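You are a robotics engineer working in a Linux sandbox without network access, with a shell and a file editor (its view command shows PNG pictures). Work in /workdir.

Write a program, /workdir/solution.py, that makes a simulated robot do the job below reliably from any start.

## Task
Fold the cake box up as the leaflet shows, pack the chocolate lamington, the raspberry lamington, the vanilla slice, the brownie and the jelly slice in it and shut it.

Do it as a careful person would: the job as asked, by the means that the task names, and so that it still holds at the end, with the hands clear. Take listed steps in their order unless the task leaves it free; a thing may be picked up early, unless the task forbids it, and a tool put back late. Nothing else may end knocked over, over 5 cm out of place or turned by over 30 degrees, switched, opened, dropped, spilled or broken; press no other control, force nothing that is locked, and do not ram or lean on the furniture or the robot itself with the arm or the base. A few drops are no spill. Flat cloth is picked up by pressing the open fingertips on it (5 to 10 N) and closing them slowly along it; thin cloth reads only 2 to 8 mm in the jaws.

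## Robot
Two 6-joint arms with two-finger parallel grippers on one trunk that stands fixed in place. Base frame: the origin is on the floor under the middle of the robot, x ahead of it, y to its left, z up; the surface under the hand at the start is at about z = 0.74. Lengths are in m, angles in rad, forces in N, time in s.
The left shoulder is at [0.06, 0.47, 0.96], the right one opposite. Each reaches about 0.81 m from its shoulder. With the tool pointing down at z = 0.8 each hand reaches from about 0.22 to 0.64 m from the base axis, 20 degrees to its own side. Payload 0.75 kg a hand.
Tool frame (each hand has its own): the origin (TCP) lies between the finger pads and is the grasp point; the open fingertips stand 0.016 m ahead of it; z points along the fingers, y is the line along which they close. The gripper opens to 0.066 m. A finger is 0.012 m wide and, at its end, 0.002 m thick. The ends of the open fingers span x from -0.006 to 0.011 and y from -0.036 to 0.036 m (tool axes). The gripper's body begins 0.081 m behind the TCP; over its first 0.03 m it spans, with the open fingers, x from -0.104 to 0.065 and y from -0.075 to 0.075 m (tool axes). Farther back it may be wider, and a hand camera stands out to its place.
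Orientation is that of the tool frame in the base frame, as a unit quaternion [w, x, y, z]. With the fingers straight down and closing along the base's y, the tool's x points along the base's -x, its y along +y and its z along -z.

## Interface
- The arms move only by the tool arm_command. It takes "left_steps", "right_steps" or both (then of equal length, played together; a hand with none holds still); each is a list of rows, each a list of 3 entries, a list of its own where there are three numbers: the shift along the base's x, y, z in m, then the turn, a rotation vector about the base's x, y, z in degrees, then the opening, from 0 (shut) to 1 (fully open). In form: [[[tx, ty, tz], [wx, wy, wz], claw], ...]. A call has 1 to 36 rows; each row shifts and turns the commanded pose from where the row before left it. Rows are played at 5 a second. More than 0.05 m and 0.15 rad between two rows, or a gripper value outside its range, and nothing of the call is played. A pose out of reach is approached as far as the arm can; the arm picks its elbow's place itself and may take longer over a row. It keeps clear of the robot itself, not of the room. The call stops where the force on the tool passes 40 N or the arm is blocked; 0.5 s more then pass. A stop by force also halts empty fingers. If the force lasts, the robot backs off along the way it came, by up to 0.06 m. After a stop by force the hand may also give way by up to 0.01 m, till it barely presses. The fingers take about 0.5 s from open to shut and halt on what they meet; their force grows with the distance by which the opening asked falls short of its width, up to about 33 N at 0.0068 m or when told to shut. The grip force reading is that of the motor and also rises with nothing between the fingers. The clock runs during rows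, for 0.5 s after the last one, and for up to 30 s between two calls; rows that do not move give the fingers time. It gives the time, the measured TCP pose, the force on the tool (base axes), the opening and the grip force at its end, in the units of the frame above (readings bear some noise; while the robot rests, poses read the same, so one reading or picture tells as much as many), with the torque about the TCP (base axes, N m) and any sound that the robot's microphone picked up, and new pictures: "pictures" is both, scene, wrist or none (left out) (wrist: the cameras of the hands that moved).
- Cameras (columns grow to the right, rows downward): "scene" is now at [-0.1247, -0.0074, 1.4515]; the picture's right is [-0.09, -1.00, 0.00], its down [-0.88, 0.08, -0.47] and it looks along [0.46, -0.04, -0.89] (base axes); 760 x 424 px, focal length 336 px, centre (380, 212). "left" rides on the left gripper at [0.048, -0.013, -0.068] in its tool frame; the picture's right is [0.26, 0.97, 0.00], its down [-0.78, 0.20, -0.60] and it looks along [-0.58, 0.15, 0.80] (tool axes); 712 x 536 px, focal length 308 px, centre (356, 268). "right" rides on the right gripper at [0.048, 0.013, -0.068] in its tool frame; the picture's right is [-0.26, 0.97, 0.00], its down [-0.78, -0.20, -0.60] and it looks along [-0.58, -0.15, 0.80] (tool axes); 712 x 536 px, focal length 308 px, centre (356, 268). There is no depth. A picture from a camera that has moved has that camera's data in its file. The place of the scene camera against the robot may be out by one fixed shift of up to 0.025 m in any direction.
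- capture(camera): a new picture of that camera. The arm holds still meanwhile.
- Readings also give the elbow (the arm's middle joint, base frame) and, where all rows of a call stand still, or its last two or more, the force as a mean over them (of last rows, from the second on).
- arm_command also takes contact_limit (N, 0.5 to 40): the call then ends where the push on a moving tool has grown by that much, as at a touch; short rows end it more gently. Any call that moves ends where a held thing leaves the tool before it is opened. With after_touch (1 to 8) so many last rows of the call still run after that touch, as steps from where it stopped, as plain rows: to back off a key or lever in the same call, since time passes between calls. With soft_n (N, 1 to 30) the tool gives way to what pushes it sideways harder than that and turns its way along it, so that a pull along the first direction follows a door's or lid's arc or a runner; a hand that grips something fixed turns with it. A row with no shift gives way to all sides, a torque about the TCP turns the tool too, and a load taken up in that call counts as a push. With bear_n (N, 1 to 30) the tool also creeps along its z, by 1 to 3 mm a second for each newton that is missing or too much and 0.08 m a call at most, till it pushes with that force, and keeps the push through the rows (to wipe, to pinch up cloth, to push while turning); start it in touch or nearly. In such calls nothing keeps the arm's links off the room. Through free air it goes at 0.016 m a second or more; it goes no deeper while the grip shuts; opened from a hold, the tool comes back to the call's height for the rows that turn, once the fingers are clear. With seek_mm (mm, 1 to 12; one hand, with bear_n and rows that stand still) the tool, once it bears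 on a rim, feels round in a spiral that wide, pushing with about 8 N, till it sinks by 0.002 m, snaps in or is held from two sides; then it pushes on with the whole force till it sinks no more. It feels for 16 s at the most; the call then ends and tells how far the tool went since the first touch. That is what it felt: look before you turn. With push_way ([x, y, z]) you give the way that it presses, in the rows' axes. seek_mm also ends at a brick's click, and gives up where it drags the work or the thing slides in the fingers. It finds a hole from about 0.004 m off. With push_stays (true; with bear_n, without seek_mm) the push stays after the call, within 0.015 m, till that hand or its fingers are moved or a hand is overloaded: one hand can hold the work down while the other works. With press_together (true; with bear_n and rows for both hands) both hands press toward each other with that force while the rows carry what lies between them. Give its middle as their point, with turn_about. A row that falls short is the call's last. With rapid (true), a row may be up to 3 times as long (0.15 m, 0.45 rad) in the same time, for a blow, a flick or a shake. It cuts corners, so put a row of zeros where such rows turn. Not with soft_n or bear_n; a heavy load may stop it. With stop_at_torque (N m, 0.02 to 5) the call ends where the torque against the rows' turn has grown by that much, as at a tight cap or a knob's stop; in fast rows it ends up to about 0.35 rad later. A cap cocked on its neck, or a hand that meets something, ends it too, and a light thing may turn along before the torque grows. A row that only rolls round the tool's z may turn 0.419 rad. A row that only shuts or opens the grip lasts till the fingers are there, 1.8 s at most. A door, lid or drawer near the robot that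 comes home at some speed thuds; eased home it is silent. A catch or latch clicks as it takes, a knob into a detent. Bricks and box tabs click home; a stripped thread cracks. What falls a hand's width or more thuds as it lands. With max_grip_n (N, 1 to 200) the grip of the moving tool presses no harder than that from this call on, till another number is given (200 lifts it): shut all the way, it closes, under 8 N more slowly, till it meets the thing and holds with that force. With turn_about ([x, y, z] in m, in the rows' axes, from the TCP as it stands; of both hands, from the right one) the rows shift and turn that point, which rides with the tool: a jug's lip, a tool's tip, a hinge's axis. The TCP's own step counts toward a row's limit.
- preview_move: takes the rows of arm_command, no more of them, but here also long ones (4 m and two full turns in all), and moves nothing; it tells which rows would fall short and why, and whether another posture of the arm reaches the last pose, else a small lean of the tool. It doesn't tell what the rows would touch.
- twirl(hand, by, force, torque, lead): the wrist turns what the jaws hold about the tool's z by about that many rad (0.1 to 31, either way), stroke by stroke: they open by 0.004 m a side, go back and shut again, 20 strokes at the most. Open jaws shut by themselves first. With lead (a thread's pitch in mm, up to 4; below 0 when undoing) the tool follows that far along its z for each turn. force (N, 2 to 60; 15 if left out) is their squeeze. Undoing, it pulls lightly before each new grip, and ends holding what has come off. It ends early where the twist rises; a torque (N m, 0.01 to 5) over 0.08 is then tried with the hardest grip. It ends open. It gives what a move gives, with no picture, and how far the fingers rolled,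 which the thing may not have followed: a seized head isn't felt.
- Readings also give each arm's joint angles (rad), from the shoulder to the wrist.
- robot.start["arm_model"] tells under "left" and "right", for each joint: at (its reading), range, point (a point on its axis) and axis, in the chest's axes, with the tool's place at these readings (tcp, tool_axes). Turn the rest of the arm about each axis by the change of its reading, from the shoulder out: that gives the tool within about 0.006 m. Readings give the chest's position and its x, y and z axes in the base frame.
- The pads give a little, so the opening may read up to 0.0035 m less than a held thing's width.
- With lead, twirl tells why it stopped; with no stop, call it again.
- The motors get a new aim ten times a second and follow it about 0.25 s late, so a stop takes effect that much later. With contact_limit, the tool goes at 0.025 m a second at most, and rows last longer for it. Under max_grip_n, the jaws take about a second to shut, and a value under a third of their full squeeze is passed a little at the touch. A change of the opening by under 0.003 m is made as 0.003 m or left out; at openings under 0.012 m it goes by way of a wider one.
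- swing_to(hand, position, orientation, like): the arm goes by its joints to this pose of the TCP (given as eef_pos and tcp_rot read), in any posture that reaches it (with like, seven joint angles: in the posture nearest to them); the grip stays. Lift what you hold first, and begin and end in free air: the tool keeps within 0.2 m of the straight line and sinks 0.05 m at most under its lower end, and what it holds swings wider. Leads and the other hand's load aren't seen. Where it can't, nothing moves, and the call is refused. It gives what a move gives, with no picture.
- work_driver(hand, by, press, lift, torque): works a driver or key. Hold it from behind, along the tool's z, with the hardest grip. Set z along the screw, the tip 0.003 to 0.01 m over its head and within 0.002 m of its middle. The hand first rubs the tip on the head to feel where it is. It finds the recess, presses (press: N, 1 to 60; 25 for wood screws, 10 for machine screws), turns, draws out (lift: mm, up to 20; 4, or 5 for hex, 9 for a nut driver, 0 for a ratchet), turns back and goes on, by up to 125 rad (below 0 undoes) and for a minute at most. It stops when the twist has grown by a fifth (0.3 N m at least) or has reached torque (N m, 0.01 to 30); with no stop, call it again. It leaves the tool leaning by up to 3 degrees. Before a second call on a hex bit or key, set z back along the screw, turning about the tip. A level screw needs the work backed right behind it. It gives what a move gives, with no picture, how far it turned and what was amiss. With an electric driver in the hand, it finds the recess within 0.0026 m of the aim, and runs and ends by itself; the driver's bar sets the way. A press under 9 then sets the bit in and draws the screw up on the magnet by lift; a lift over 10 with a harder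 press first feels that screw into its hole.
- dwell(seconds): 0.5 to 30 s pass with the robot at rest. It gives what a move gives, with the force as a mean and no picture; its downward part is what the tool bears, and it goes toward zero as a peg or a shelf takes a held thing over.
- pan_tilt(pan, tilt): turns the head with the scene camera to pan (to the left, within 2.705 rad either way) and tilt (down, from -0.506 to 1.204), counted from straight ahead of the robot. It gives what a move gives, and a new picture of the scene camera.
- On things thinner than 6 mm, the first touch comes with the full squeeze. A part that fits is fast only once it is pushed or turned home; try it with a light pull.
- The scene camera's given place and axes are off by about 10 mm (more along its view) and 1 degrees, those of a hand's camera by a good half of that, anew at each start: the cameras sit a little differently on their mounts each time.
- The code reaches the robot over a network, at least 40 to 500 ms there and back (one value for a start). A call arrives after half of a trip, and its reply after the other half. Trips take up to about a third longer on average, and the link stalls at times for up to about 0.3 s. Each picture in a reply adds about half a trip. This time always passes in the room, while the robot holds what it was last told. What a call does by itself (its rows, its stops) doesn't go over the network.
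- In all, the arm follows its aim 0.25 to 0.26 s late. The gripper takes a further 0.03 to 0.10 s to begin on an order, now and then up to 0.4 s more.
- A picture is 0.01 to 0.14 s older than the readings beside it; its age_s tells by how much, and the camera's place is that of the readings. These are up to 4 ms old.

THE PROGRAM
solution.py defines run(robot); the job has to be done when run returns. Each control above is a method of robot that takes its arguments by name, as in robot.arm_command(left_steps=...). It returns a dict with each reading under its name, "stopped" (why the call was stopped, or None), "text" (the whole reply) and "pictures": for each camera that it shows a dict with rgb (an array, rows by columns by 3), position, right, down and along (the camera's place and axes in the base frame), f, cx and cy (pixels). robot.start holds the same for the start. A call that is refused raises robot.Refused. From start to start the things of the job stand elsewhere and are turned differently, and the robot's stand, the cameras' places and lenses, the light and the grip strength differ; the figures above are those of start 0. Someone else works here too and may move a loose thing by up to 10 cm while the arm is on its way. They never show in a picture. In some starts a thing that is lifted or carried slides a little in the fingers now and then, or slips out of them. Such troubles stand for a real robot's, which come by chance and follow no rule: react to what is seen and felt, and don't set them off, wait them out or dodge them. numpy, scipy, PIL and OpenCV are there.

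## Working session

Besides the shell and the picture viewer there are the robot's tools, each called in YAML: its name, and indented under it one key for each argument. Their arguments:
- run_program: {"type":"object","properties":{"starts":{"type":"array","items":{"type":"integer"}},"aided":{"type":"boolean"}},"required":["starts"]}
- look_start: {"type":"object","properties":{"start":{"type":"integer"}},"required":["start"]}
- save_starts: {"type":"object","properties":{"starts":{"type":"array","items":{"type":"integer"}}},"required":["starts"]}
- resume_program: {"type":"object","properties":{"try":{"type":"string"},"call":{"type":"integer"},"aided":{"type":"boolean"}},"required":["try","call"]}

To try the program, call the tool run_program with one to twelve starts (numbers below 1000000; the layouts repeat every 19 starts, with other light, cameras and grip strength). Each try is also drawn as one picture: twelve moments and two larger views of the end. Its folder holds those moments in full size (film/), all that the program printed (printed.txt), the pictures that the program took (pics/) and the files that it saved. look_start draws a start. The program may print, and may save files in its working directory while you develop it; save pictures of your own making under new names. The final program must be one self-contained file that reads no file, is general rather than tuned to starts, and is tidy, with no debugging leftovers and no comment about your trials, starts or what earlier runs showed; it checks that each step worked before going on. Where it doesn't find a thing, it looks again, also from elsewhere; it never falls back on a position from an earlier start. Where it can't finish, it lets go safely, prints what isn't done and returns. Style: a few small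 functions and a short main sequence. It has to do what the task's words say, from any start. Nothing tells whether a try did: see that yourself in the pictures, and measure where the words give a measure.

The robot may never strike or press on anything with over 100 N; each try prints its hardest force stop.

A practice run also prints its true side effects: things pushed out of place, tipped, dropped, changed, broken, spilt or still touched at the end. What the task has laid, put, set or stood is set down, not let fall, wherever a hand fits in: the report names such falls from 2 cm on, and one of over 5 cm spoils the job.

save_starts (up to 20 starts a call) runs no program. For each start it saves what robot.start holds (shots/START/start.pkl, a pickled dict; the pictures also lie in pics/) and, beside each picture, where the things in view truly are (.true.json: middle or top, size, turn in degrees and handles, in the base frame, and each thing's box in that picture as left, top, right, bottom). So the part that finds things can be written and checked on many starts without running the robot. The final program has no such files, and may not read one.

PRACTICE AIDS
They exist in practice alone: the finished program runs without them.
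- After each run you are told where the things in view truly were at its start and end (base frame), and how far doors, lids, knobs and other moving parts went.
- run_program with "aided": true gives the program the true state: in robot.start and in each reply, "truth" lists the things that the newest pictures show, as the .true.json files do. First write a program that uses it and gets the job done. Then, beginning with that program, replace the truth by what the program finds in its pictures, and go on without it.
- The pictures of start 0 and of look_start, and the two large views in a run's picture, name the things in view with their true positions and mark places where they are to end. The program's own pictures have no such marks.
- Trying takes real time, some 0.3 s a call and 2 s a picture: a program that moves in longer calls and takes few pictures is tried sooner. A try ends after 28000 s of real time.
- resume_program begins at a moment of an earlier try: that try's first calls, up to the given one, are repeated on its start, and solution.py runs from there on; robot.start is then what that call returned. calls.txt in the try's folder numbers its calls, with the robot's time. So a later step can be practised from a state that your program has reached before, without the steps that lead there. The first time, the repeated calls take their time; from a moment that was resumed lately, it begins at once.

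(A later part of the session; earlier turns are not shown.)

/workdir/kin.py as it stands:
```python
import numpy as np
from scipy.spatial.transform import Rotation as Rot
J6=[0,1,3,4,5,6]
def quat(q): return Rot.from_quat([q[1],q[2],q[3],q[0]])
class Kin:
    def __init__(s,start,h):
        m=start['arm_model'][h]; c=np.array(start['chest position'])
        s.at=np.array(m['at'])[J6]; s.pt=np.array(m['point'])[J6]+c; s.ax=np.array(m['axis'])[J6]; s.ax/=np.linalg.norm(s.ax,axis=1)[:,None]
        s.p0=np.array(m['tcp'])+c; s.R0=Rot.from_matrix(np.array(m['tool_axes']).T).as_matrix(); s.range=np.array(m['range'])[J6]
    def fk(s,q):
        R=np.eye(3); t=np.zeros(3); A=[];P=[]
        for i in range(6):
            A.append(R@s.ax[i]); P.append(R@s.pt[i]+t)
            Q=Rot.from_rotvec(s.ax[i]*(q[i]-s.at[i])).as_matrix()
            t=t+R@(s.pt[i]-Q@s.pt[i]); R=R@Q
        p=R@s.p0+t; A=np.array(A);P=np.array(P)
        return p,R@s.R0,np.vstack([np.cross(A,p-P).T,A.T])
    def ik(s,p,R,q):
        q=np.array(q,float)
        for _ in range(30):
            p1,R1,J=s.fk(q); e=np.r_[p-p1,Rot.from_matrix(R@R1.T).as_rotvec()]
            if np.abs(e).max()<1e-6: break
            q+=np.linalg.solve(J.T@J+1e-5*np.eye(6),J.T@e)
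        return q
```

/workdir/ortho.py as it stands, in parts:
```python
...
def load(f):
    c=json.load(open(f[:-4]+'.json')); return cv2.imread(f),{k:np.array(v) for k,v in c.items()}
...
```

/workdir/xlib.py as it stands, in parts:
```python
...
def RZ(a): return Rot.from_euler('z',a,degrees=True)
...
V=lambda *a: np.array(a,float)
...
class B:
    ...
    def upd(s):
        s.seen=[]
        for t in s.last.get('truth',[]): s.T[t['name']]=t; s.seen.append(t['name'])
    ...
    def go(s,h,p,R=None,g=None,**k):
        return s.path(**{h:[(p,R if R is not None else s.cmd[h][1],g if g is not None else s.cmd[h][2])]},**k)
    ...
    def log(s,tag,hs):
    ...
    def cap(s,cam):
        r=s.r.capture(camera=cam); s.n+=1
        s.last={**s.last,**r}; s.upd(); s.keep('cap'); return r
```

```bash
cd /workdir; cat > an2.py <<'E'
import pickle, json, numpy as np, cv2
np.set_printoptions(precision=2,suppress=True,linewidth=200)
def proj(c,P):
    d=P-c['position']; z=d@c['along']
    return np.stack([c['cx']+c['f']*(d@c['right'])/z,c['cy']+c['f']*(d@c['down'])/z],-1)
for s in range(19):
    d=pickle.load(open(f'shots/{s}/start.pkl','rb'))
    o=f'{s:2d} '
    for cam in('scene','left','right'):
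        im=cv2.GaussianBlur(d['pictures'][cam]['rgb'],(0,0),1).astype(float)+1
        L=np.log(im); a=L[...,0]-L[...,1]; b=L[...,1]-L[...,2]; v=im.mean(2)
        g=(a<-0.08)&(b>0.0)&(v>50)
        k=(a>0.03)&(a<0.35)&(b>0.15)&(b<0.5)&(v>90)
        o+=f"| {np.median(a[g]):.2f} {np.median(b[g]):.2f} {np.median(v[g]):3.0f} ; {np.median(a[k]):.2f} {np.median(b[k]):.2f} {np.median(v[k]):3.0f} f{d['pictures'][cam]['f']:.0f} "
    print(o)
E
python3 an2.py
```

```text
 0 | -0.13 0.19 113 ; 0.12 0.25 142 f336 | -0.13 0.20 113 ; 0.14 0.27 154 f308 | -0.09 0.18 136 ; 0.13 0.25 160 f308 
 1 | -0.13 0.14 114 ; 0.13 0.23 138 f293 | -0.11 0.17 135 ; 0.14 0.26 160 f308 | -0.12 0.15 137 ; 0.13 0.23 150 f308 
 2 | -0.15 0.18 109 ; 0.15 0.27 139 f318 | -0.20 0.15 103 ; 0.11 0.23 141 f308 | -0.13 0.16 118 ; 0.14 0.25 147 f308 
 3 | -0.18 0.17 105 ; 0.14 0.28 132 f308 | -0.19 0.18 105 ; 0.14 0.29 138 f308 | -0.16 0.13 118 ; 0.14 0.27 150 f308 
 4 | -0.17 0.13 112 ; 0.11 0.24 146 f337 | -0.21 0.15 105 ; 0.10 0.25 141 f308 | -0.10 0.14 137 ; 0.18 0.26 170 f308 
 5 | -0.13 0.23 112 ; 0.14 0.27 152 f336 | -0.13 0.30  90 ; 0.18 0.33 132 f308 | -0.09 0.28 103 ; 0.21 0.27 140 f308 
 6 | -0.18 0.14 119 ; 0.09 0.22 143 f254 | -0.14 0.17 123 ; 0.13 0.24 165 f308 | -0.13 0.14 155 ; 0.10 0.23 180 f308 
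 7 | -0.17 0.12 128 ; 0.09 0.22 149 f277 | -0.19 0.13 127 ; 0.06 0.23 158 f308 | -0.13 0.12 149 ; 0.13 0.24 168 f308 
 8 | -0.16 0.09 113 ; 0.11 0.20 148 f300 | -0.17 0.10 113 ; 0.11 0.22 142 f308 | -0.15 0.09 120 ; 0.11 0.20 156 f308 
 9 | -0.11 0.14 146 ; 0.13 0.23 179 f330 | -0.10 0.13 132 ; 0.13 0.23 153 f308 | -0.12 0.12 143 ; 0.12 0.22 177 f308 
10 | -0.18 0.12 116 ; 0.10 0.22 144 f349 | -0.20 0.10 119 ; 0.06 0.21 147 f308 | -0.18 0.10 133 ; 0.09 0.20 160 f308 
11 | -0.16 0.10 124 ; 0.10 0.20 155 f296 | -0.18 0.10 135 ; 0.08 0.20 160 f308 | -0.15 0.15 151 ; 0.09 0.24 181 f308 
12 | -0.16 0.11 129 ; 0.11 0.21 166 f298 | -0.17 0.13 115 ; 0.10 0.21 142 f308 | -0.13 0.10 136 ; 0.11 0.19 171 f308 
13 | -0.15 0.16  98 ; 0.13 0.25 132 f331 | -0.21 0.17 104 ; 0.11 0.23 150 f308 | -0.21 0.18  90 ; 0.14 0.26 126 f308 
14 | -0.15 0.14 121 ; 0.10 0.22 159 f316 | -0.13 0.14 136 ; 0.10 0.22 169 f308 | -0.14 0.13 147 ; 0.09 0.22 168 f308 
15 | -0.14 0.25  90 ; 0.20 0.29 129 f338 | -0.13 0.14 120 ; 0.15 0.26 145 f308 | -0.12 0.15 128 ; 0.13 0.23 142 f308 
16 | -0.15 0.17 115 ; 0.15 0.28 138 f302 | -0.13 0.18 102 ; 0.16 0.30 123 f308 | -0.14 0.14 125 ; 0.11 0.17 123 f308 
17 | -0.19 0.12 109 ; 0.11 0.22 146 f293 | -0.13 0.14 124 ; 0.15 0.23 160 f308 | -0.16 0.12 121 ; 0.11 0.22 158 f308 
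18 | -0.23 0.18  96 ; 0.10 0.24 132 f332 | -0.19 0.20  94 ; 0.13 0.26 130 f308 | -0.20 0.14 107 ; 0.08 0.22 118 f308 
```

```bash
cd /workdir; cat > vis.py <<'E'
import numpy as np, cv2
from scipy.spatial.transform import Rotation as Rot
from scipy.ndimage import map_coordinates
def rect(x0,x1,y0,y1): return [(x0,y0),(x1,y0),(x1,y1),(x0,y1)]
def mirror(P): return [(-x,y) for x,y in P][::-1]
def sym(P): return P+mirror(P)
def make():
    side=rect(91.5,144.5,-93,93)
    fe=[(93,-93),(93,-152),(131,-152),(143,-134),(143,-93)]
    be=[(x,-y) for x,y in fe][::-1]
    wing=[(87,153),(97,157),(108,166),(119,182),(129,204),(129,310),(87,327)]
    return dict(
     base=(None,None,None,rect(-91.5,91.5,-96.5,96.5)),
     RS=('base',(91.5,0),(0,-1),side), LS=('base',(-91.5,0),(0,1),mirror(side)),
     RFE=('RS',(0,-93),(-1,0),fe), LFE=('LS',(0,-93),(-1,0),mirror(fe)),
     RBE=('RS',(0,93),(1,0),be), LBE=('LS',(0,93),(1,0),mirror(be)),
     FW=('base',(0,-96.5),(-1,0),rect(-91.5,91.5,-149.5,-96.5)),
     WT=('FW',(0,-149.5),(-1,0),rect(-88,88,-156.5,-149.5)),
     IW=('WT',(0,-156.5),(-1,0),sym([(28,-206),(30,-208.5),(60,-208.5),(62,-206),(88,-206),(88,-156.5)])),
     BW=('base',(0,96.5),(1,0),rect(-91.5,91.5,96.5,150)),
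     LID=('BW',(0,150),(1,0),rect(-87,87,150,333)),
     FL=('LID',(0,333),(1,0),sym([(83,333),(70,377)])),
     RW=('LID',(87,0),(0,-1),wing), LW=('LID',(-87,0),(0,1),mirror(wing)))
PANELS=make()
def frames(ang):
    F={}
    for n,(par,pt,ax,_) in PANELS.items():
        if par is None: F[n]=(np.eye(3),np.array([0,0,1.5])); continue
        Q=Rot.from_rotvec(np.radians(ang.get(n,0))*np.array([*ax,0.])).as_matrix(); p=np.array([*pt,0.])
        R,t=F[par]; F[n]=(R@Q,t+R@(p-Q@p))
    return F
def samples(step=6):
    out=[]
    for n,(_,_,_,P) in PANELS.items():
        P=np.array(P,float)
        for a,b in zip(P,np.roll(P,-1,0)):
            L=np.linalg.norm(b-a); k=int(L//step)
            for u in (np.arange(k)+.5)/max(k,1):
                for z in(-1.5,1.5): out.append((list(PANELS).index(n),*(a+u*(b-a)),z,*((b-a)/L),0))
    return np.array(out)
S=samples()
def points(ang,S):
    F=frames(ang); R=np.array([F[n][0] for n in PANELS])[S[:,0].astype(int)]; t=np.array([F[n][1] for n in PANELS])[S[:,0].astype(int)]
    return np.einsum('nij,nj->ni',R,S[:,1:4])+t,np.einsum('nij,nj->ni',R,S[:,4:7])
def project(cam,P):
    R,t,f,c=cam; d=(P-t)@R
    return c+f*d[...,:2]/np.maximum(d[...,2:],1)-0.5,d[...,2]
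def clip(cam,P,near=15):
    z=(P-cam[1])@cam[0][:,2]; o=[]
    for i in range(len(P)):
        j=(i+1)%len(P)
        if z[i]>near: o.append(P[i])
        if (z[i]>near)!=(z[j]>near): o.append(P[i]+(P[j]-P[i])*(near-z[i])/(z[j]-z[i]))
    return np.array(o)
def silhouette(cam,ang,shape):
    M=np.zeros(shape,np.uint8); F=frames(ang)
    for n,(_,_,_,P) in PANELS.items():
        for z in(-1.5,0,1.5):
            Q=clip(cam,np.c_[P,np.full(len(P),z)]@F[n][0].T+F[n][1])
            if len(Q)>2: cv2.fillPoly(M,[np.round(project(cam,Q)[0]*16).astype(np.int32)],1,shift=4)
    return M
def cardness(rgb):
    im=cv2.GaussianBlur(rgb.astype(np.float32),(0,0),0.8)+1
    a=np.log(im[...,0]/im[...,1]); b=np.log(im[...,1]/im[...,2]); v=im.mean(2)
    g=(a<-0.06)&(b>0.0)&(v>50); k=(a>0.03)&(a<0.35)&(b>0.15)&(b<0.5)&(v>80)
    a0,a1=np.median(a[g]),np.median(a[k]); v1=np.median(v[k])
    c=np.clip((a-a0)/(a1-a0)*2-1,-1,1)
    c[(c>0)&(b<0.13)]=0; c[v<0.42*v1]=0
    return c
def moved(cam,x):
    R,t,f,c=cam; return (Rot.from_rotvec(x[:3]).as_matrix()@R,t+x[3:6],f,c)
def fit(C,cam0,ang,sig=(0.08,10),ranges=(40,40,25,25,15,10,6,4,4)):
    x=np.zeros(6); H,Wd=C.shape
    for rg in ranges:
        cam=moved(cam0,x); P,T=points(ang,S); uv,z=project(cam,P); t=project(cam,P+T*.5)[0]-uv
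        n=np.c_[t[:,1],-t[:,0]]/np.linalg.norm(t,axis=1)[:,None]
        M=silhouette(cam,ang,C.shape)
        at=lambda I,p,o=0: map_coordinates(I,[p[...,1],p[...,0]],order=o,mode='nearest')
        a,b=at(M,uv+1.2*n).astype(int),at(M,uv-1.2*n).astype(int)
        n*=np.where(a>b,-1,1)[:,None]
        ok=(a!=b)&(z>20)&(uv>3).all(1)&(uv<[Wd-4,H-4]).all(1)&(at(M,uv+4*n)==0)
        uv,n,P=uv[ok],n[ok],P[ok]
        w=max(3,rg//4); s=np.arange(-rg-w,rg+w+1)
        prof=at(C,uv[:,None]+s[None,:,None]*n[:,None],1); cs=np.c_[np.zeros(len(uv)),np.cumsum(prof,1)]
        i=np.arange(w,len(s)-w); sc=np.minimum(cs[:,i]-cs[:,i-w],cs[:,i+1]-cs[:,i+1+w])/w
        gr=((cs[:,i]-cs[:,i-w])+(cs[:,i+1]-cs[:,i+1+w]))/(2*w)
        j=(np.where(sc>0.4,gr,-1)-0.1*np.abs(s[i])/rg).argmax(1); r=np.arange(len(j)); good=sc[r,j]>0.4
        k=i[j]; d=s[k]+0.5*(cs[r,k+3]-cs[r,k-2])
        uv,n,P,d=uv[good],n[good],P[good],d[good]
        J=np.stack([((project(moved(cam0,x+e),P)[0]-uv)*n).sum(1)/e.sum() for e in np.diag([1e-4]*3+[.01]*3)],1)
        Pi=np.diag([sig[0]**-2]*3+[sig[1]**-2]*3); dx=np.zeros(6)
        for _ in range(6):
            res=d-J@dx; c=max(1,rg/6); wt=1/(1+(res/c)**2)/c**2/4
            dx=np.linalg.solve(J.T@(J*wt[:,None])+Pi,J.T@(wt*d)-Pi@x)
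        x+=dx
    return moved(cam0,x),x,(len(d),np.median(np.abs(res)))
def camera(pic,centre,yaw):
    Q=Rot.from_euler('z',yaw,degrees=True).as_matrix()
    R=Rot.from_matrix(np.c_[pic['right'],pic['down'],pic['along']]).as_matrix()
    return (Q.T@R,Q.T@(np.array(pic['position'])-centre)*1000,pic['f'],np.array([pic['cx'],pic['cy']]))
def draw(rgb,cam,ang):
    im=np.ascontiguousarray(rgb[...,::-1]); F=frames(ang)
    for n,(_,_,_,P) in PANELS.items():
        Q=clip(cam,np.c_[P,np.full(len(P),1.5)]@F[n][0].T+F[n][1])
        if len(Q)>2: cv2.polylines(im,[np.round(project(cam,Q)[0]*16).astype(np.int32)],True,(255,0,255),1,cv2.LINE_AA,shift=4)
    return im
E
cat > an3.py <<'E'
from vis import *
import pickle
np.set_printoptions(precision=1,suppress=True,linewidth=200)
X,Y=np.meshgrid(np.arange(400,-230,-.4),np.arange(160,-160,-.4)); G=np.stack([Y,X,X*0+3],-1)
acc=np.zeros(G.shape);wa=np.zeros(G.shape[:2])+1e-9; out=[]
for run in ('008_start14','008_start35'):
  D=pickle.load(open(f'runs/{run}/rec.pkl','rb'))
  for i,r in enumerate(D['rec']):
    h=r['tag']
    if h not in('left','right'): continue
    pic=r['pictures'][h]; t=r['T']['cake box']
    a,b=r['T']['cake box front wall']['centre'],r['T']['cake box back wall']['centre']; yaw=np.degrees(np.arctan2(b[1]-a[1],b[0]-a[0]))-90
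    cam0=camera(pic,np.array(t['centre'][:2]+[.74]),yaw); C=cardness(pic['rgb'])
    cam,x,q=fit(C,cam0,{})
    if i%4==0: print(h,np.degrees(x[:3]),x[3:],q)
    out.append((run,i,h,cam0,cam,q,yaw))
    if q[0]>60 and q[1]<0.9:
        uv,z=project(cam,G); uv=uv.astype(np.float32)
        im=cv2.remap(pic['rgb'],uv[...,0],uv[...,1],cv2.INTER_LINEAR).astype(float); c=cv2.remap(cv2.erode((pic['rgb'].mean(2)>60).astype(np.uint8),np.ones((3,3))),uv[...,0],uv[...,1],0)
        d=G-cam[1]; w=c*(z>20)*(np.abs(d[...,2])/np.linalg.norm(d,axis=2)**2)**4
        acc+=im*w[...,None]*1e9; wa+=w*1e9
im=(acc/wa[...,None]).astype(np.uint8)[...,::-1].copy(); cv2.imwrite('flat_raw.png',im)
for n,(_,_,_,P) in PANELS.items():
    P=np.array(P); cv2.polylines(im,[np.round(np.c_[(400-P[:,1])/.4,(160-P[:,0])/.4]*16).astype(np.int32)],True,(255,0,255),1,cv2.LINE_AA,shift=4)
cv2.imwrite('a.png',im); pickle.dump(out,open('fits.pkl','wb'))
E
time python3 an3.py
```

```text
left [ 0.7 -3.6 -3.9] [ -7.9 -12.9   8.4] (140, np.float64(0.3519873463353651))
left [ 0.6 -3.4 -2.7] [-13.3  -8.8   2.6] (114, np.float64(0.32040902181751274))
left [ 1.1 -1.5 -3.5] [-10.8 -12.9   7.1] (81, np.float64(0.5195814936085157))
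left [-0.4 -2.7 -5.9] [-6.2 12.8  5.3] (82, np.float64(0.34415199416512565))
left [-0.1 -3.9 -2.6] [-13.5   2.6   3.5] (97, np.float64(0.38010378150293955))
right [-4.1 -1.9  3.9] [ 1.5 11.8  0.9] (133, np.float64(0.279710583162769))
right [-2.1 -1.8  5.6] [2.2 5.3 0.1] (107, np.float64(0.09784009393254517))
right [-3.4 -1.4  6.6] [2.4 9.2 1.7] (80, np.float64(0.13549775748755938))
right [-4.1 -1.9  4. ] [ 8.4  3.2 -8.9] (77, np.float64(0.13593708105495617))
right [-2.9 -1.2  4.9] [ 0.4 19.  -0.3] (114, np.float64(0.09485720281239517))
right [-3.8 -1.   3.8] [ 8.3  0.2 -3.8] (68, np.float64(0.14783622007053918))
left [ 3.6  0.9 -4.1] [ 1.5  1.7 -6.3] (151, np.float64(0.312560683488373))
left [ 3.9  1.4 -3.8] [ 4.2  4.7 -5.3] (107, np.float64(0.2235896221731532))
left [ 4.   0.2 -1.7] [ 0.6 -1.8  4.8] (69, np.float64(0.39657617833351244))
left [ 4.1 -0.6 -3.5] [ 1.   4.4 -4.8] (66, np.float64(0.1593355990115033))
left [ 3.   0.8 -4.3] [ 5.4  7.3 -2.8] (65, np.float64(0.2649266888828894))
right [-2.6 -4.1  5.2] [ 0.6  6.  -3.5] (137, np.float64(0.31477105178385245))
right [-2.6 -3.8  5.8] [-1.  10.8 -1.9] (177, np.float64(0.2007388121403144))
right [-3.1 -3.5  5.7] [-1.3  6.3 -6.1] (119, np.float64(0.23531211671437285))
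right [-2.2 -3.3  5. ] [ 0.5  4.4 -9.7] (81, np.float64(0.21415845004769885))
right [-2.3 -3.2  6.1] [ 1.2  9.9 -1.8] (195, np.float64(0.1827432474688552))
right [-2.8 -4.1  5.9] [ -2.8   4.1 -10.2] (94, np.float64(0.28378966325526145))
real	0m12.182s
user	0m11.983s
sys	0m0.699s
```

View /workdir/a.png

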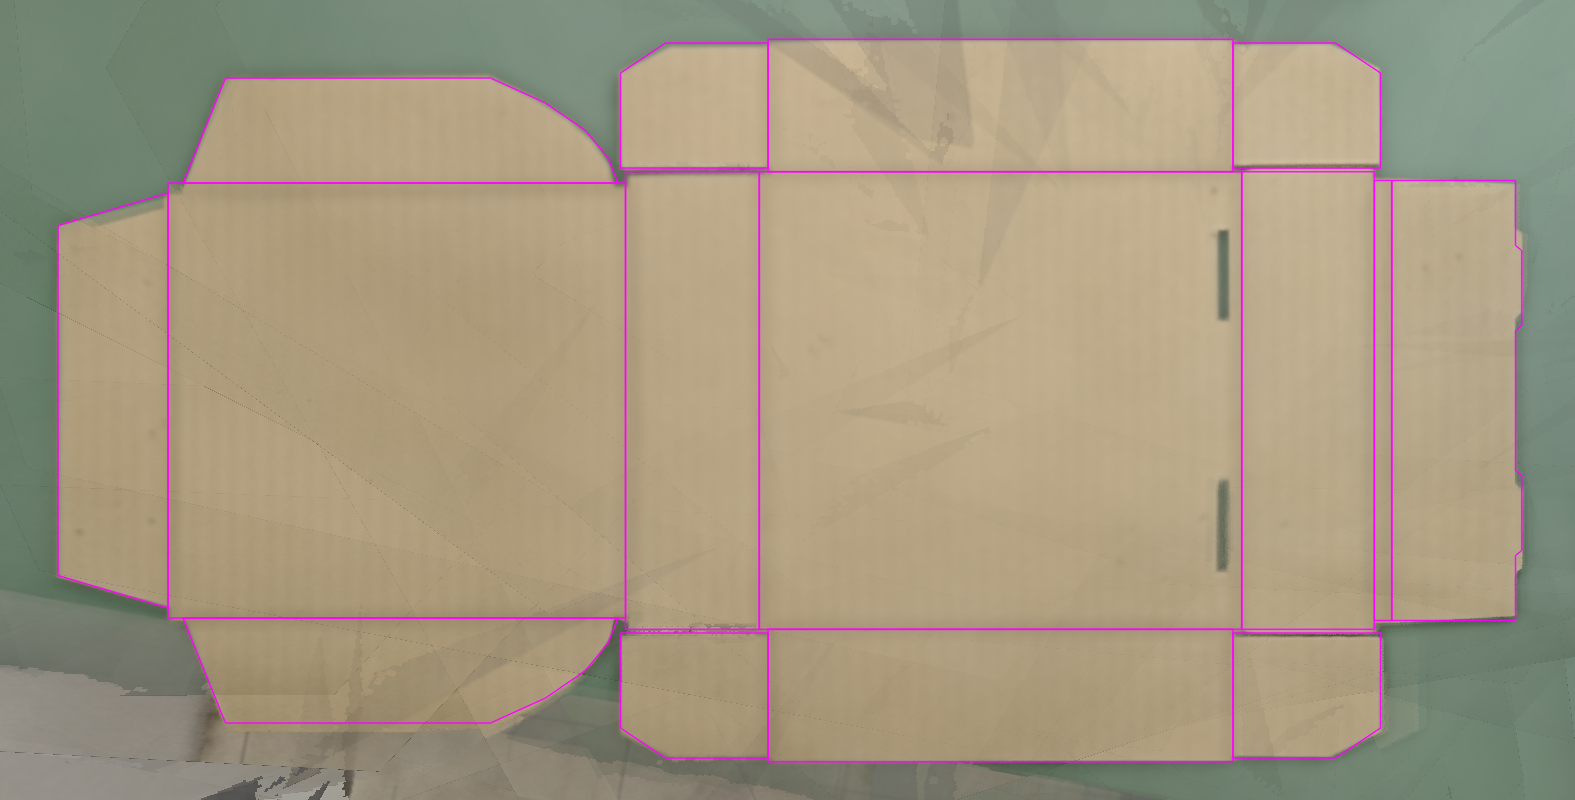

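```bash
cd /workdir; python3 - <<'E'
s=open('vis.py').read()
s=s.replace("sym([(28,-206),(30,-208.5),(60,-208.5),(62,-206),(88,-206),(88,-156.5)])","sym([(32,-205.7),(34,-208.7),(66,-208.7),(68,-205.7),(86.5,-205.7),(88.5,-156.5)])")
s=s.replace("sym([(83,333),(70,377)])","sym([(78,333),(67,377)])").replace("rect(-88,88,-156.5","rect(-88.5,88.5,-156.5")
s=s.replace("[(93,-93),(93,-152),(131,-152),(143,-134),(143,-93)]","[(94,-93),(94,-152),(131,-152),(143,-134),(143,-93)]")
open('vis.py','w').write(s)
E
python3 an3.py >/dev/null; cat > an4.py <<'E'
from kin import *
import pickle
from scipy.optimize import least_squares
np.set_printoptions(precision=1,suppress=True,linewidth=200)
fits=pickle.load(open('fits.pkl','rb'))
for run in ('008_start14','008_start35'):
  D=pickle.load(open(f'runs/{run}/rec.pkl','rb'))
  for h in('left','right'):
    K=Kin(D['start'],h); data=[]
    for rn,i,hh,cam0,cam,qq,yaw in fits:
        if rn!=run or hh!=h or qq[0]<80 or qq[1]>.5: continue
        r=D['rec'][i]; pic=r['pictures'][h]; Q=Rot.from_euler('z',yaw,degrees=True).as_matrix(); c=np.array(r['T']['cake box']['centre'][:2]+[.74])
        q=np.array(r[h+'_joint angles'])[J6]; p,R,J=K.fk(q)
        Rr=quat(r[h+'_tcp_rot']).as_matrix(); pr=np.array(r[h+'_eef_pos'])
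        Rc0=Q@cam0[0]; pc0=Q@cam0[1]/1000+c
        data.append((q,pr,Rr,Rr.T@Rc0,Rr.T@(pc0-pr),Q@cam[0],Q@cam[1]/1000+c,np.array(r[h+'_force']),p,R))
    print(run,h,len(data),'mount',np.mean([d[4] for d in data],0)*1000,np.std([d[4] for d in data],0)*1000)
    def res(x,mode):
        o=[]
        for q,pr,Rr,mR,mp,Rc,pc,F,p0,R0 in data:
            if 'j' in mode:
                p,R,J=K.fk(q+x[:6]); p=p-p0+pr; R=R@R0.T@Rr
            else: p,R=pr,Rr
            if 'w' in mode: R=Rot.from_rotvec(x[15:18]).as_matrix()@R
            if 't' in mode: R=R@Rot.from_rotvec(x[18:21]).as_matrix()
            p=p+x[12:15]
            Rm=R@Rot.from_rotvec(x[6:9]).as_matrix()@mR; pm=p+R@(mp+x[9:12])
            tipc=mR.T@(np.array([0,0,.016])-mp)
            o.append(np.r_[((pm+Rm@tipc)-(pc+Rc@tipc))*1000,np.degrees(Rot.from_matrix(Rm@Rc.T).as_rotvec())*2])
        return np.array(o)
    for mode in('j','w','wt','jw'):
        s=least_squares(lambda x:np.r_[res(x,mode).ravel(),x[:6]/.1,x[6:9]/.02,x[9:12]/.005,x[12:15]/(.002 if mode=='j' else .01),x[15:]/.1],np.zeros(21),loss='soft_l1'); x=s.x
        print('  ',mode,'dq',np.degrees(x[:6]),'mR',np.degrees(x[6:9]),'mp',x[9:12]*1000,'sh',x[12:15]*1000,'w',np.degrees(x[15:]),'rms',res(x,mode).std(0)/[1,1,1,2,2,2])
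E
python3 an4.py
```

```text
008_start14 left 20 mount [ 47.3 -13.3 -67.8] [0.8 0.3 0.3]
   j dq [ 0.6  0.7 -0.8 -3.2 -0.7 -1.3] mR [ 0.2 -0.3  0.1] mp [  9.9  -2.  -10. ] sh [-6.3 -2.9 -0.2] w [0. 0. 0. 0. 0. 0.] rms [2.2 3.6 2.  0.5 0.6 0.6]
   w dq [0. 0. 0. 0. 0. 0.] mR [ 0.4 -0.1  0.6] mp [ 10.   -1.1 -10.3] sh [ 0.5 -3.3 -2.7] w [ 1.7 -2.8 -2.7  0.   0.   0. ] rms [2.4 3.5 3.1 0.8 0.9 0.8]
   wt dq [0. 0. 0. 0. 0. 0.] mR [0.1 0.2 0.1] mp [  9.4  -2.  -10.6] sh [ 0.5 -3.3 -2.7] w [ 1.7 -2.8 -2.5  0.4 -0.4  0.7] rms [2.4 3.5 3.1 0.8 0.9 0.8]
   jw dq [ 0.1  1.3 -1.5 -2.6  0.5 -1.4] mR [ 0.2 -0.2  0.1] mp [  9.   -1.8 -12.4] sh [-7.6 -6.1 -1.4] w [-0.3 -1.4 -0.6  0.   0.   0. ] rms [2.2 3.2 1.9 0.7 0.6 0.6]
008_start14 right 19 mount [ 47.9  12.4 -68. ] [0.3 0.4 0.1]
   j dq [ 0.7  0.7 -0.4 -3.7  1.4 -2. ] mR [0.3 0.1 0. ] mp [-10.1  -3.7   2.4] sh [ 0.6  7.7 -0.1] w [0. 0. 0. 0. 0. 0.] rms [1.8 3.8 1.2 0.3 0.4 0.5]
   w dq [0. 0. 0. 0. 0. 0.] mR [0.  0.  1.5] mp [-8.5 -4.1  4.2] sh [-5.3  6.  -5.5] w [-3.3 -3.1  6.3  0.   0.   0. ] rms [2.8 4.4 1.7 0.4 0.5 0.7]
   wt dq [0. 0. 0. 0. 0. 0.] mR [ 0.2 -0.1  0.2] mp [-8.2 -4.8  4.5] sh [-5.3  6.  -5.4] w [-3.3 -3.5  6.8 -0.2  0.1  2. ] rms [2.8 4.4 1.7 0.4 0.6 0.7]
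   jw dq [ 0.3  0.2 -0.3 -3.4  1.4 -1.7] mR [ 0.3 -0.   0. ] mp [-9.6 -3.7  0.7] sh [-1.6 10.  -5.3] w [-0.6 -0.1  0.8  0.   0.   0. ] rms [1.8 3.7 1.1 0.3 0.4 0.5]
008_start35 left 12 mount [ 47.3 -11.8 -68.1] [0.9 0.5 0.3]
   j dq [-0.7  1.5 -1.8 -1.   4.  -3.7] mR [-0.3 -0.1  0.2] mp [ 0.2 -1.  -0.4] sh [-2.2 -3.8 -0.2] w [0. 0. 0. 0. 0. 0.] rms [1.8 5.  3.2 0.6 0.9 0.3]
   w dq [0. 0. 0. 0. 0. 0.] mR [ 0.  -0.1  1.4] mp [-0.8  0.2  1.8] sh [-2.3  4.7 -0. ] w [ 3.2  1.9 -2.2  0.   0.   0. ] rms [2.6 7.  4.1 0.7 0.9 0.5]
   wt dq [0. 0. 0. 0. 0. 0.] mR [ 0.1 -0.   0.1] mp [-1.2 -0.7  1.6] sh [-2.3  4.7 -0.1] w [ 3.2  1.9 -1.7 -0.1 -0.1  1.8] rms [2.6 7.  4.1 0.7 0.8 0.5]
   jw dq [-1.3  2.4 -2.7  0.1  5.6 -5. ] mR [-0.1  0.3  0.2] mp [ 0.6 -0.5 -1.5] sh [-1.3 -6.   1.2] w [-0.  -2.5  0.2  0.   0.   0. ] rms [1.8 3.8 3.2 0.6 0.7 0.3]
008_start35 right 20 mount [ 47.3  12.5 -67.4] [0.2 0.2 0.1]
   j dq [ 0.8  0.8 -0.8 -3.  -0.1 -3.7] mR [ 0.  -0.1 -0.2] mp [-1.5  0.6  1. ] sh [-3.1  3.9  0.2] w [0. 0. 0. 0. 0. 0.] rms [0.6 1.1 1.4 0.2 0.2 0.2]
   w dq [0. 0. 0. 0. 0. 0.] mR [-0.  -0.2 -1. ] mp [-0.2  0.1 -1. ] sh [-4.3  8.8 -6. ] w [-2.  -3.4  4.8  0.   0.   0. ] rms [1.7 1.6 2.1 0.3 0.3 0.2]
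   wt dq [0. 0. 0. 0. 0. 0.] mR [-0.  -0.1 -0.1] mp [-0.5  0.8 -1.2] sh [-4.3  8.9 -6.1] w [-1.9 -3.2  4.4 -0.  -0.1 -1.3] rms [1.7 1.6 2.1 0.3 0.3 0.2]
   jw dq [ 0.3  1.  -0.8 -2.8 -0.  -3.4] mR [-0.  -0.1 -0.2] mp [-1.4  0.6  0.4] sh [-6.6  6.8  1.3] w [ 0.  -0.4  0.8  0.   0.   0. ] rms [0.5 1.  1.4 0.2 0.2 0.2]
```

```bash
cd /workdir
cat > exp.py <<'E'
def run(robot):
    b=B(robot); b.frame=(V(.343,.17,.74),RZ(9)); c,Rb=b.frame
    def d(x,y,z,**k): b.go('right',b.cmd['right'][0]+Rb.apply(V(x,y,z)/1000),step=0.005,tag=f'{x,y,z}',**k)
    d(0,-5,8); d(0,-5,8); d(0,0,8); d(0,0,8,pictures='wrist'); d(0,5,8); d(0,10,8);d(0,10,5,pictures='both')
    for i in range(5): d(0,12,0)
    b.cap('right')
    d(0,-30,0);d(0,-30,0);d(0,-30,0);d(0,-40,0,pictures='both')
    for i in range(3):
        b.last=robot.dwell(seconds=5); b.upd(); b.log('dwell',[])
E
cat xlib.py exp.py > solution.py
```

```text
(no output)
```

resume_program:
  try: "007_start16"
  call: 18
  aided: true

```text
start 16: the program ran to its end; ended at 65 s after 20 calls; force stops 1, the hardest at 40 N; side effects: slice box is still touched; picture: runs/009_start16/film.png
truly, at the start (base frame, m): cake box middle [0.343, 0.17, 0.741], turned 9.0 degrees; chocolate lamington middle [0.384, -0.314, 0.764], turned -17.0 degrees; cake box inside top [0.343, 0.171, 0.743], turned 9.0 degrees; raspberry lamington middle [0.458, -0.336, 0.764], turned -17.0 degrees; vanilla slice middle [0.408, -0.232, 0.763], turned -17.0 degrees; brownie middle [0.482, -0.255, 0.762], turned -17.0 degrees; jelly slice middle [0.456, -0.153, 0.763], turned -17.0 degrees; cake box front wall middle [0.363, 0.048, 0.741], turned to -0.0 degrees (shut 90.0, open 0.0); cake box wall top middle [0.368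, 0.018, 0.741], turned to -0.0 degrees (shut 90.0, open 0.0); cake board middle [0.445, -0.243, 0.745], turned -17.0 degrees; cake box inner wall middle [0.372, -0.011, 0.741], turned to -0.0 degrees (shut 90.0, open 0.0); cake box left front ear middle [0.246, 0.03, 0.741], turned to -0.0 degrees (shut 90.0, open 0.0); cake box right front ear middle [0.479, 0.068, 0.741], turned to -0.0 degrees (shut 90.0, open 0.0); cake box left side middle [0.227, 0.151, 0.741], turned to 0.0 degrees (shut 90.0, open 0.0); cake box right side middle [0.46, 0.189, 0.741], turned to 0.0 degrees (shut 90.0, open 0.0); cake box back wall middle [0.324, 0.291, 0.741], turned to -0.0 degrees (shut 90.0, open 0.0)
truly, at the end (base frame, m): cake box middle [0.36, 0.192, 0.741], turned 12.0 degrees; chocolate lamington middle [0.384, -0.314, 0.764], turned -17.0 degrees; cake box inside top [0.36, 0.193, 0.743], turned 12.0 degrees; raspberry lamington middle [0.458, -0.336, 0.764], turned -17.0 degrees; vanilla slice middle [0.408, -0.232, 0.763], turned -17.0 degrees; brownie middle [0.482, -0.255, 0.762], turned -17.0 degrees; jelly slice middle [0.456, -0.153, 0.763], turned -17.0 degrees; cake box front wall middle [0.385, 0.071, 0.742], turned to 0.3 degrees (shut 90.0, open 0.0); cake box wall top middle [0.391, 0.042, 0.742], turned to -0.3 degrees (shut 90.0, open 0.0); cake box right side middle [0.476, 0.216, 0.742], turned to 0.0 degrees (shut 90.0, open 0.0); cake box left side middle [0.245, 0.168, 0.742], turned to 0.0 degrees (shut 90.0, open 0.0); cake box inner wall middle [0.397, 0.013, 0.742], turned to -0.3 degrees (shut 90.0, open 0.0); cake box right front ear middle [0.501, 0.096, 0.742], turned to 0.0 degrees (shut 90.0, open 0.0); cake box left front ear middle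 [0.269, 0.048, 0.742], turned to 0.0 degrees (shut 90.0, open 0.0); cake box back wall middle [0.335, 0.312, 0.742], turned to 0.0 degrees (shut 90.0, open 0.0); cake box right back ear middle [0.451, 0.336, 0.742], turned to 0.0 degrees (shut 90.0, open 0.0)
truly, parts that move: cake box front wall turns from 90 (shut) to 0 (open) degrees: -0 at the start, -0 to 5.9 on the way, 0.3 at the end; cake box wall top turns from 90 (shut) to 0 (open) degrees: -0 at the start, -0.3 to 12.4 on the way, -0.3 at the end; cake box inner wall turns from 90 (shut) to 0 (open) degrees: -0 at the start, -0.3 to 12.3 on the way, -0.3 at the end; cake box left front ear turns from 90 (shut) to 0 (open) degrees: -0 at the start, -0 to -0 on the way, 0 at the end; cake box right front ear turns from 90 (shut) to 0 (open) degrees: -0 at the start, -0 to -0 on the way, 0 at the end; cake box left side turns from 90 (shut) to 0 (open) degrees: 0 at the start, 0 to 0 on the way, 0 at the end; cake box right side turns from 90 (shut) to 0 (open) degrees: 0 at the start, 0 to 0 on the way, 0 at the end; cake box back wall turns from 90 (shut) to 0 (open) degrees: -0 at the start, -0 to -0 on the way, 0 at the end
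.8 -151.8   79.9] e[-38.4  47.5   2.7] F[ 4.2  3.3 -4. ] w66.1 box[3.9 5.5 1. ] y10 t0 WT=-0.3 IW=-0.3 FW=0.8
4 (0, 0, 8) r: p[  -2.8 -152.4   88.1] e[-38.4  46.9   2.9] F[ 2.7  4.  -4.9] w66.1 box[3.9 5.5 1. ] y10 t0 WT=-0.3 IW=-0.3 FW=0.8
5 (0, 5, 8) r: p[  -3.3 -149.7   93.1] e[-38.9  44.6  -0.1] F[-0.1  0.3 -4.9] w66.1 box[3.9 5.5 1. ] y10 t0 WT=-0.3 FW=0.8 IW=-0.3
6 (0, 10, 8) r: p[  -2.1 -139.5  104. ] e[-37.8  44.8   2.8] F[-1.5 -0.3 -3.2] w66.1 box[3.9 5.5 1. ] y10 t0 FW=0.8 WT=-0.3 IW=-0.3
7 (0, 10, 5) r: p[  -0.9 -128.4  115.2] e[-36.5  45.9   9. ] F[-4.2 -2.4 -0.6] w66.1 box[3.9 5.5 1. ] y10 t0 FW=0.8 WT=-0.3 IW=-0.3
8 (0, 12, 0) r: p[   2.2 -119.3  123.8] e[-33.5  43.   17.6] F[ -9.7 -12.5   3.9] w65.5 box[3.9 5.5 1. ] y10 t0 FW=0.8 WT=-0.3 IW=-0.3
9 (0, 12, 0) r: p[  10.5 -116.7  124.3] e[-25.1  33.6  18.1] F[-13.6 -21.2   7.1] w65.0 box[6.2 7.1 1. ] y11 t0 FW=0.6 WT=-0.3 IW=-0.3
10 (0, 12, 0) r: p[  19.4 -111.6  125. ] e[-16.2  26.7  18.8] F[-16.1 -25.    8.8] w64.6 box[11.9 11.3  1. ] y11 t0 FW=0.4 WT=-0.3 IW=-0.3
11 (0, 12, 0) r: p[  28.1 -106.6  125.6] e[-7.6 19.7 19.4] F[-16.9 -29.5   9.4] w64.3 box[16.6 15.6  1. ] y11 t0 FW=0.3 WT=-0.3 IW=-0.3
12 (0, 12, 0) r: p[  35.7 -105.3  125.3] e[ 0.   9.  19.1] F[5.1 3.3 1.8] w66.1 box[20.2 19.1  1. ] y12 t0 FW=0.3 WT=-0.3 IW=-0.3 |stops so far: 1, the hardest at 40 N |stopped in row 3 (right hand): the force on the tool passed its limit at 40 N (the readings are from after the stop) (hand on the other arm); the commanded pose is now th
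14 (0, -30, 0) r: p[  30.4 -132.7  115. ] e[-5.2 11.6  8.8] F[ 9.   7.2 -3.8] w66.1 box[20.2 19.1  1. ] y12 t0 FW=0.3 WT=-0.3 IW=-0.3 |stops so far: 1, the hardest at 40 N
15 (0, -30, 0) r: p[  31.3 -163.4  117.5] e[-4.3 10.9 11.3] F[ 8.8  5.9 -3.2] w66.1 box[20.2 19.1  1. ] y12 t0 FW=0.3 IW=-0.3 WT=-0.3 |stops so far: 1, the hardest at 40 N
16 (0, -30, 0) r: p[  32.7 -192.8  119.8] e[-2.9 11.5 13.6] F[ 6.1  3.2 -4.1] w66.1 box[20.2 19.1  1. ] y12 t0 FW=0.3 IW=-0.3 WT=-0.3 |stops so far: 1, the hardest at 40 N
17 (0, -40, 0) r: p[  32.4 -232.   120.6] e[-3.2 12.3 14.4] F[ 7.1  4.3 -2.9] w66.1 box[20.2 19.1  1. ] y12 t0 FW=0.3 WT=-0.3 IW=-0.3 |stops so far: 1, the hardest at 40 N
17 dwell box[20.2 19.1  1. ] y12 t0 FW=0.3 WT=-0.3 IW=-0.3 |stops so far: 1, the hardest at 40 N
17 dwell box[20.2 19.1  1. ] y12 t0 FW=0.3 WT=-0.3 IW=-0.3 |stops so far: 1, the hardest at 40 N
17 dwell box[20.2 19.1  1. ] y12 t0 FW=0.3 WT=-0.3 IW=-0.3 |stops so far: 1, the hardest at 40 N
```

```bash
cd /workdir; head -4 runs/009_start16/printed.txt
```

```text
1 (0, -5, 8) r: p[  35.6 -187.6   60. ] e[-0.   6.7 -1.2] F[  5.8 -11.5  -1.3] w66.1 box[2.9 5.6 1. ] y10 t0 IW=9.5 WT=9.1
2 (0, -5, 8) r: p[  34.2 -183.    76.9] e[-1.4 16.3  7.7] F[12.2 -3.4 -2.6] w66.1 box[3.9 5.5 1. ] y10 t0 IW=12.3 WT=12.4 FW=5.9
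3 (0, 0, 8) r: p[  -2.8 -151.8   79.9] e[-38.4  47.5   2.7] F[ 4.2  3.3 -4. ] w66.1 box[3.9 5.5 1. ] y10 t0 WT=-0.3 IW=-0.3 FW=0.8
4 (0, 0, 8) r: p[  -2.8 -152.4   88.1] e[-38.4  46.9   2.9] F[ 2.7  4.  -4.9] w66.1 box[3.9 5.5 1. ] y10 t0 WT=-0.3 IW=-0.3 FW=0.8
```

```bash
cd /workdir
cat > an5.py <<'E'
import pickle,cv2,numpy as np
rows=[]
for cam in('left','right'):
  for ss in((0,1,2,3),(4,5,14,16)):
    r=[]
    for s in ss:
        im=pickle.load(open(f'shots/{s}/start.pkl','rb'))['pictures'][cam]['rgb'][150:330,200:520,::-1]
        r.append(cv2.resize((255*(im/255.)**.6).astype(np.uint8),None,fx=1.2,fy=1.2))
    rows.append(np.hstack(r))
im=cv2.imread('runs/006_start14/pics/008_left.png')[190:300,230:490]; im=cv2.resize((255*(im/255.)**.6).astype(np.uint8),(1536,650),interpolation=cv2.INTER_CUBIC)
cv2.imwrite('a.png',np.vstack(rows+[im]))
E
python3 an5.py
```

```text
(no output)
```

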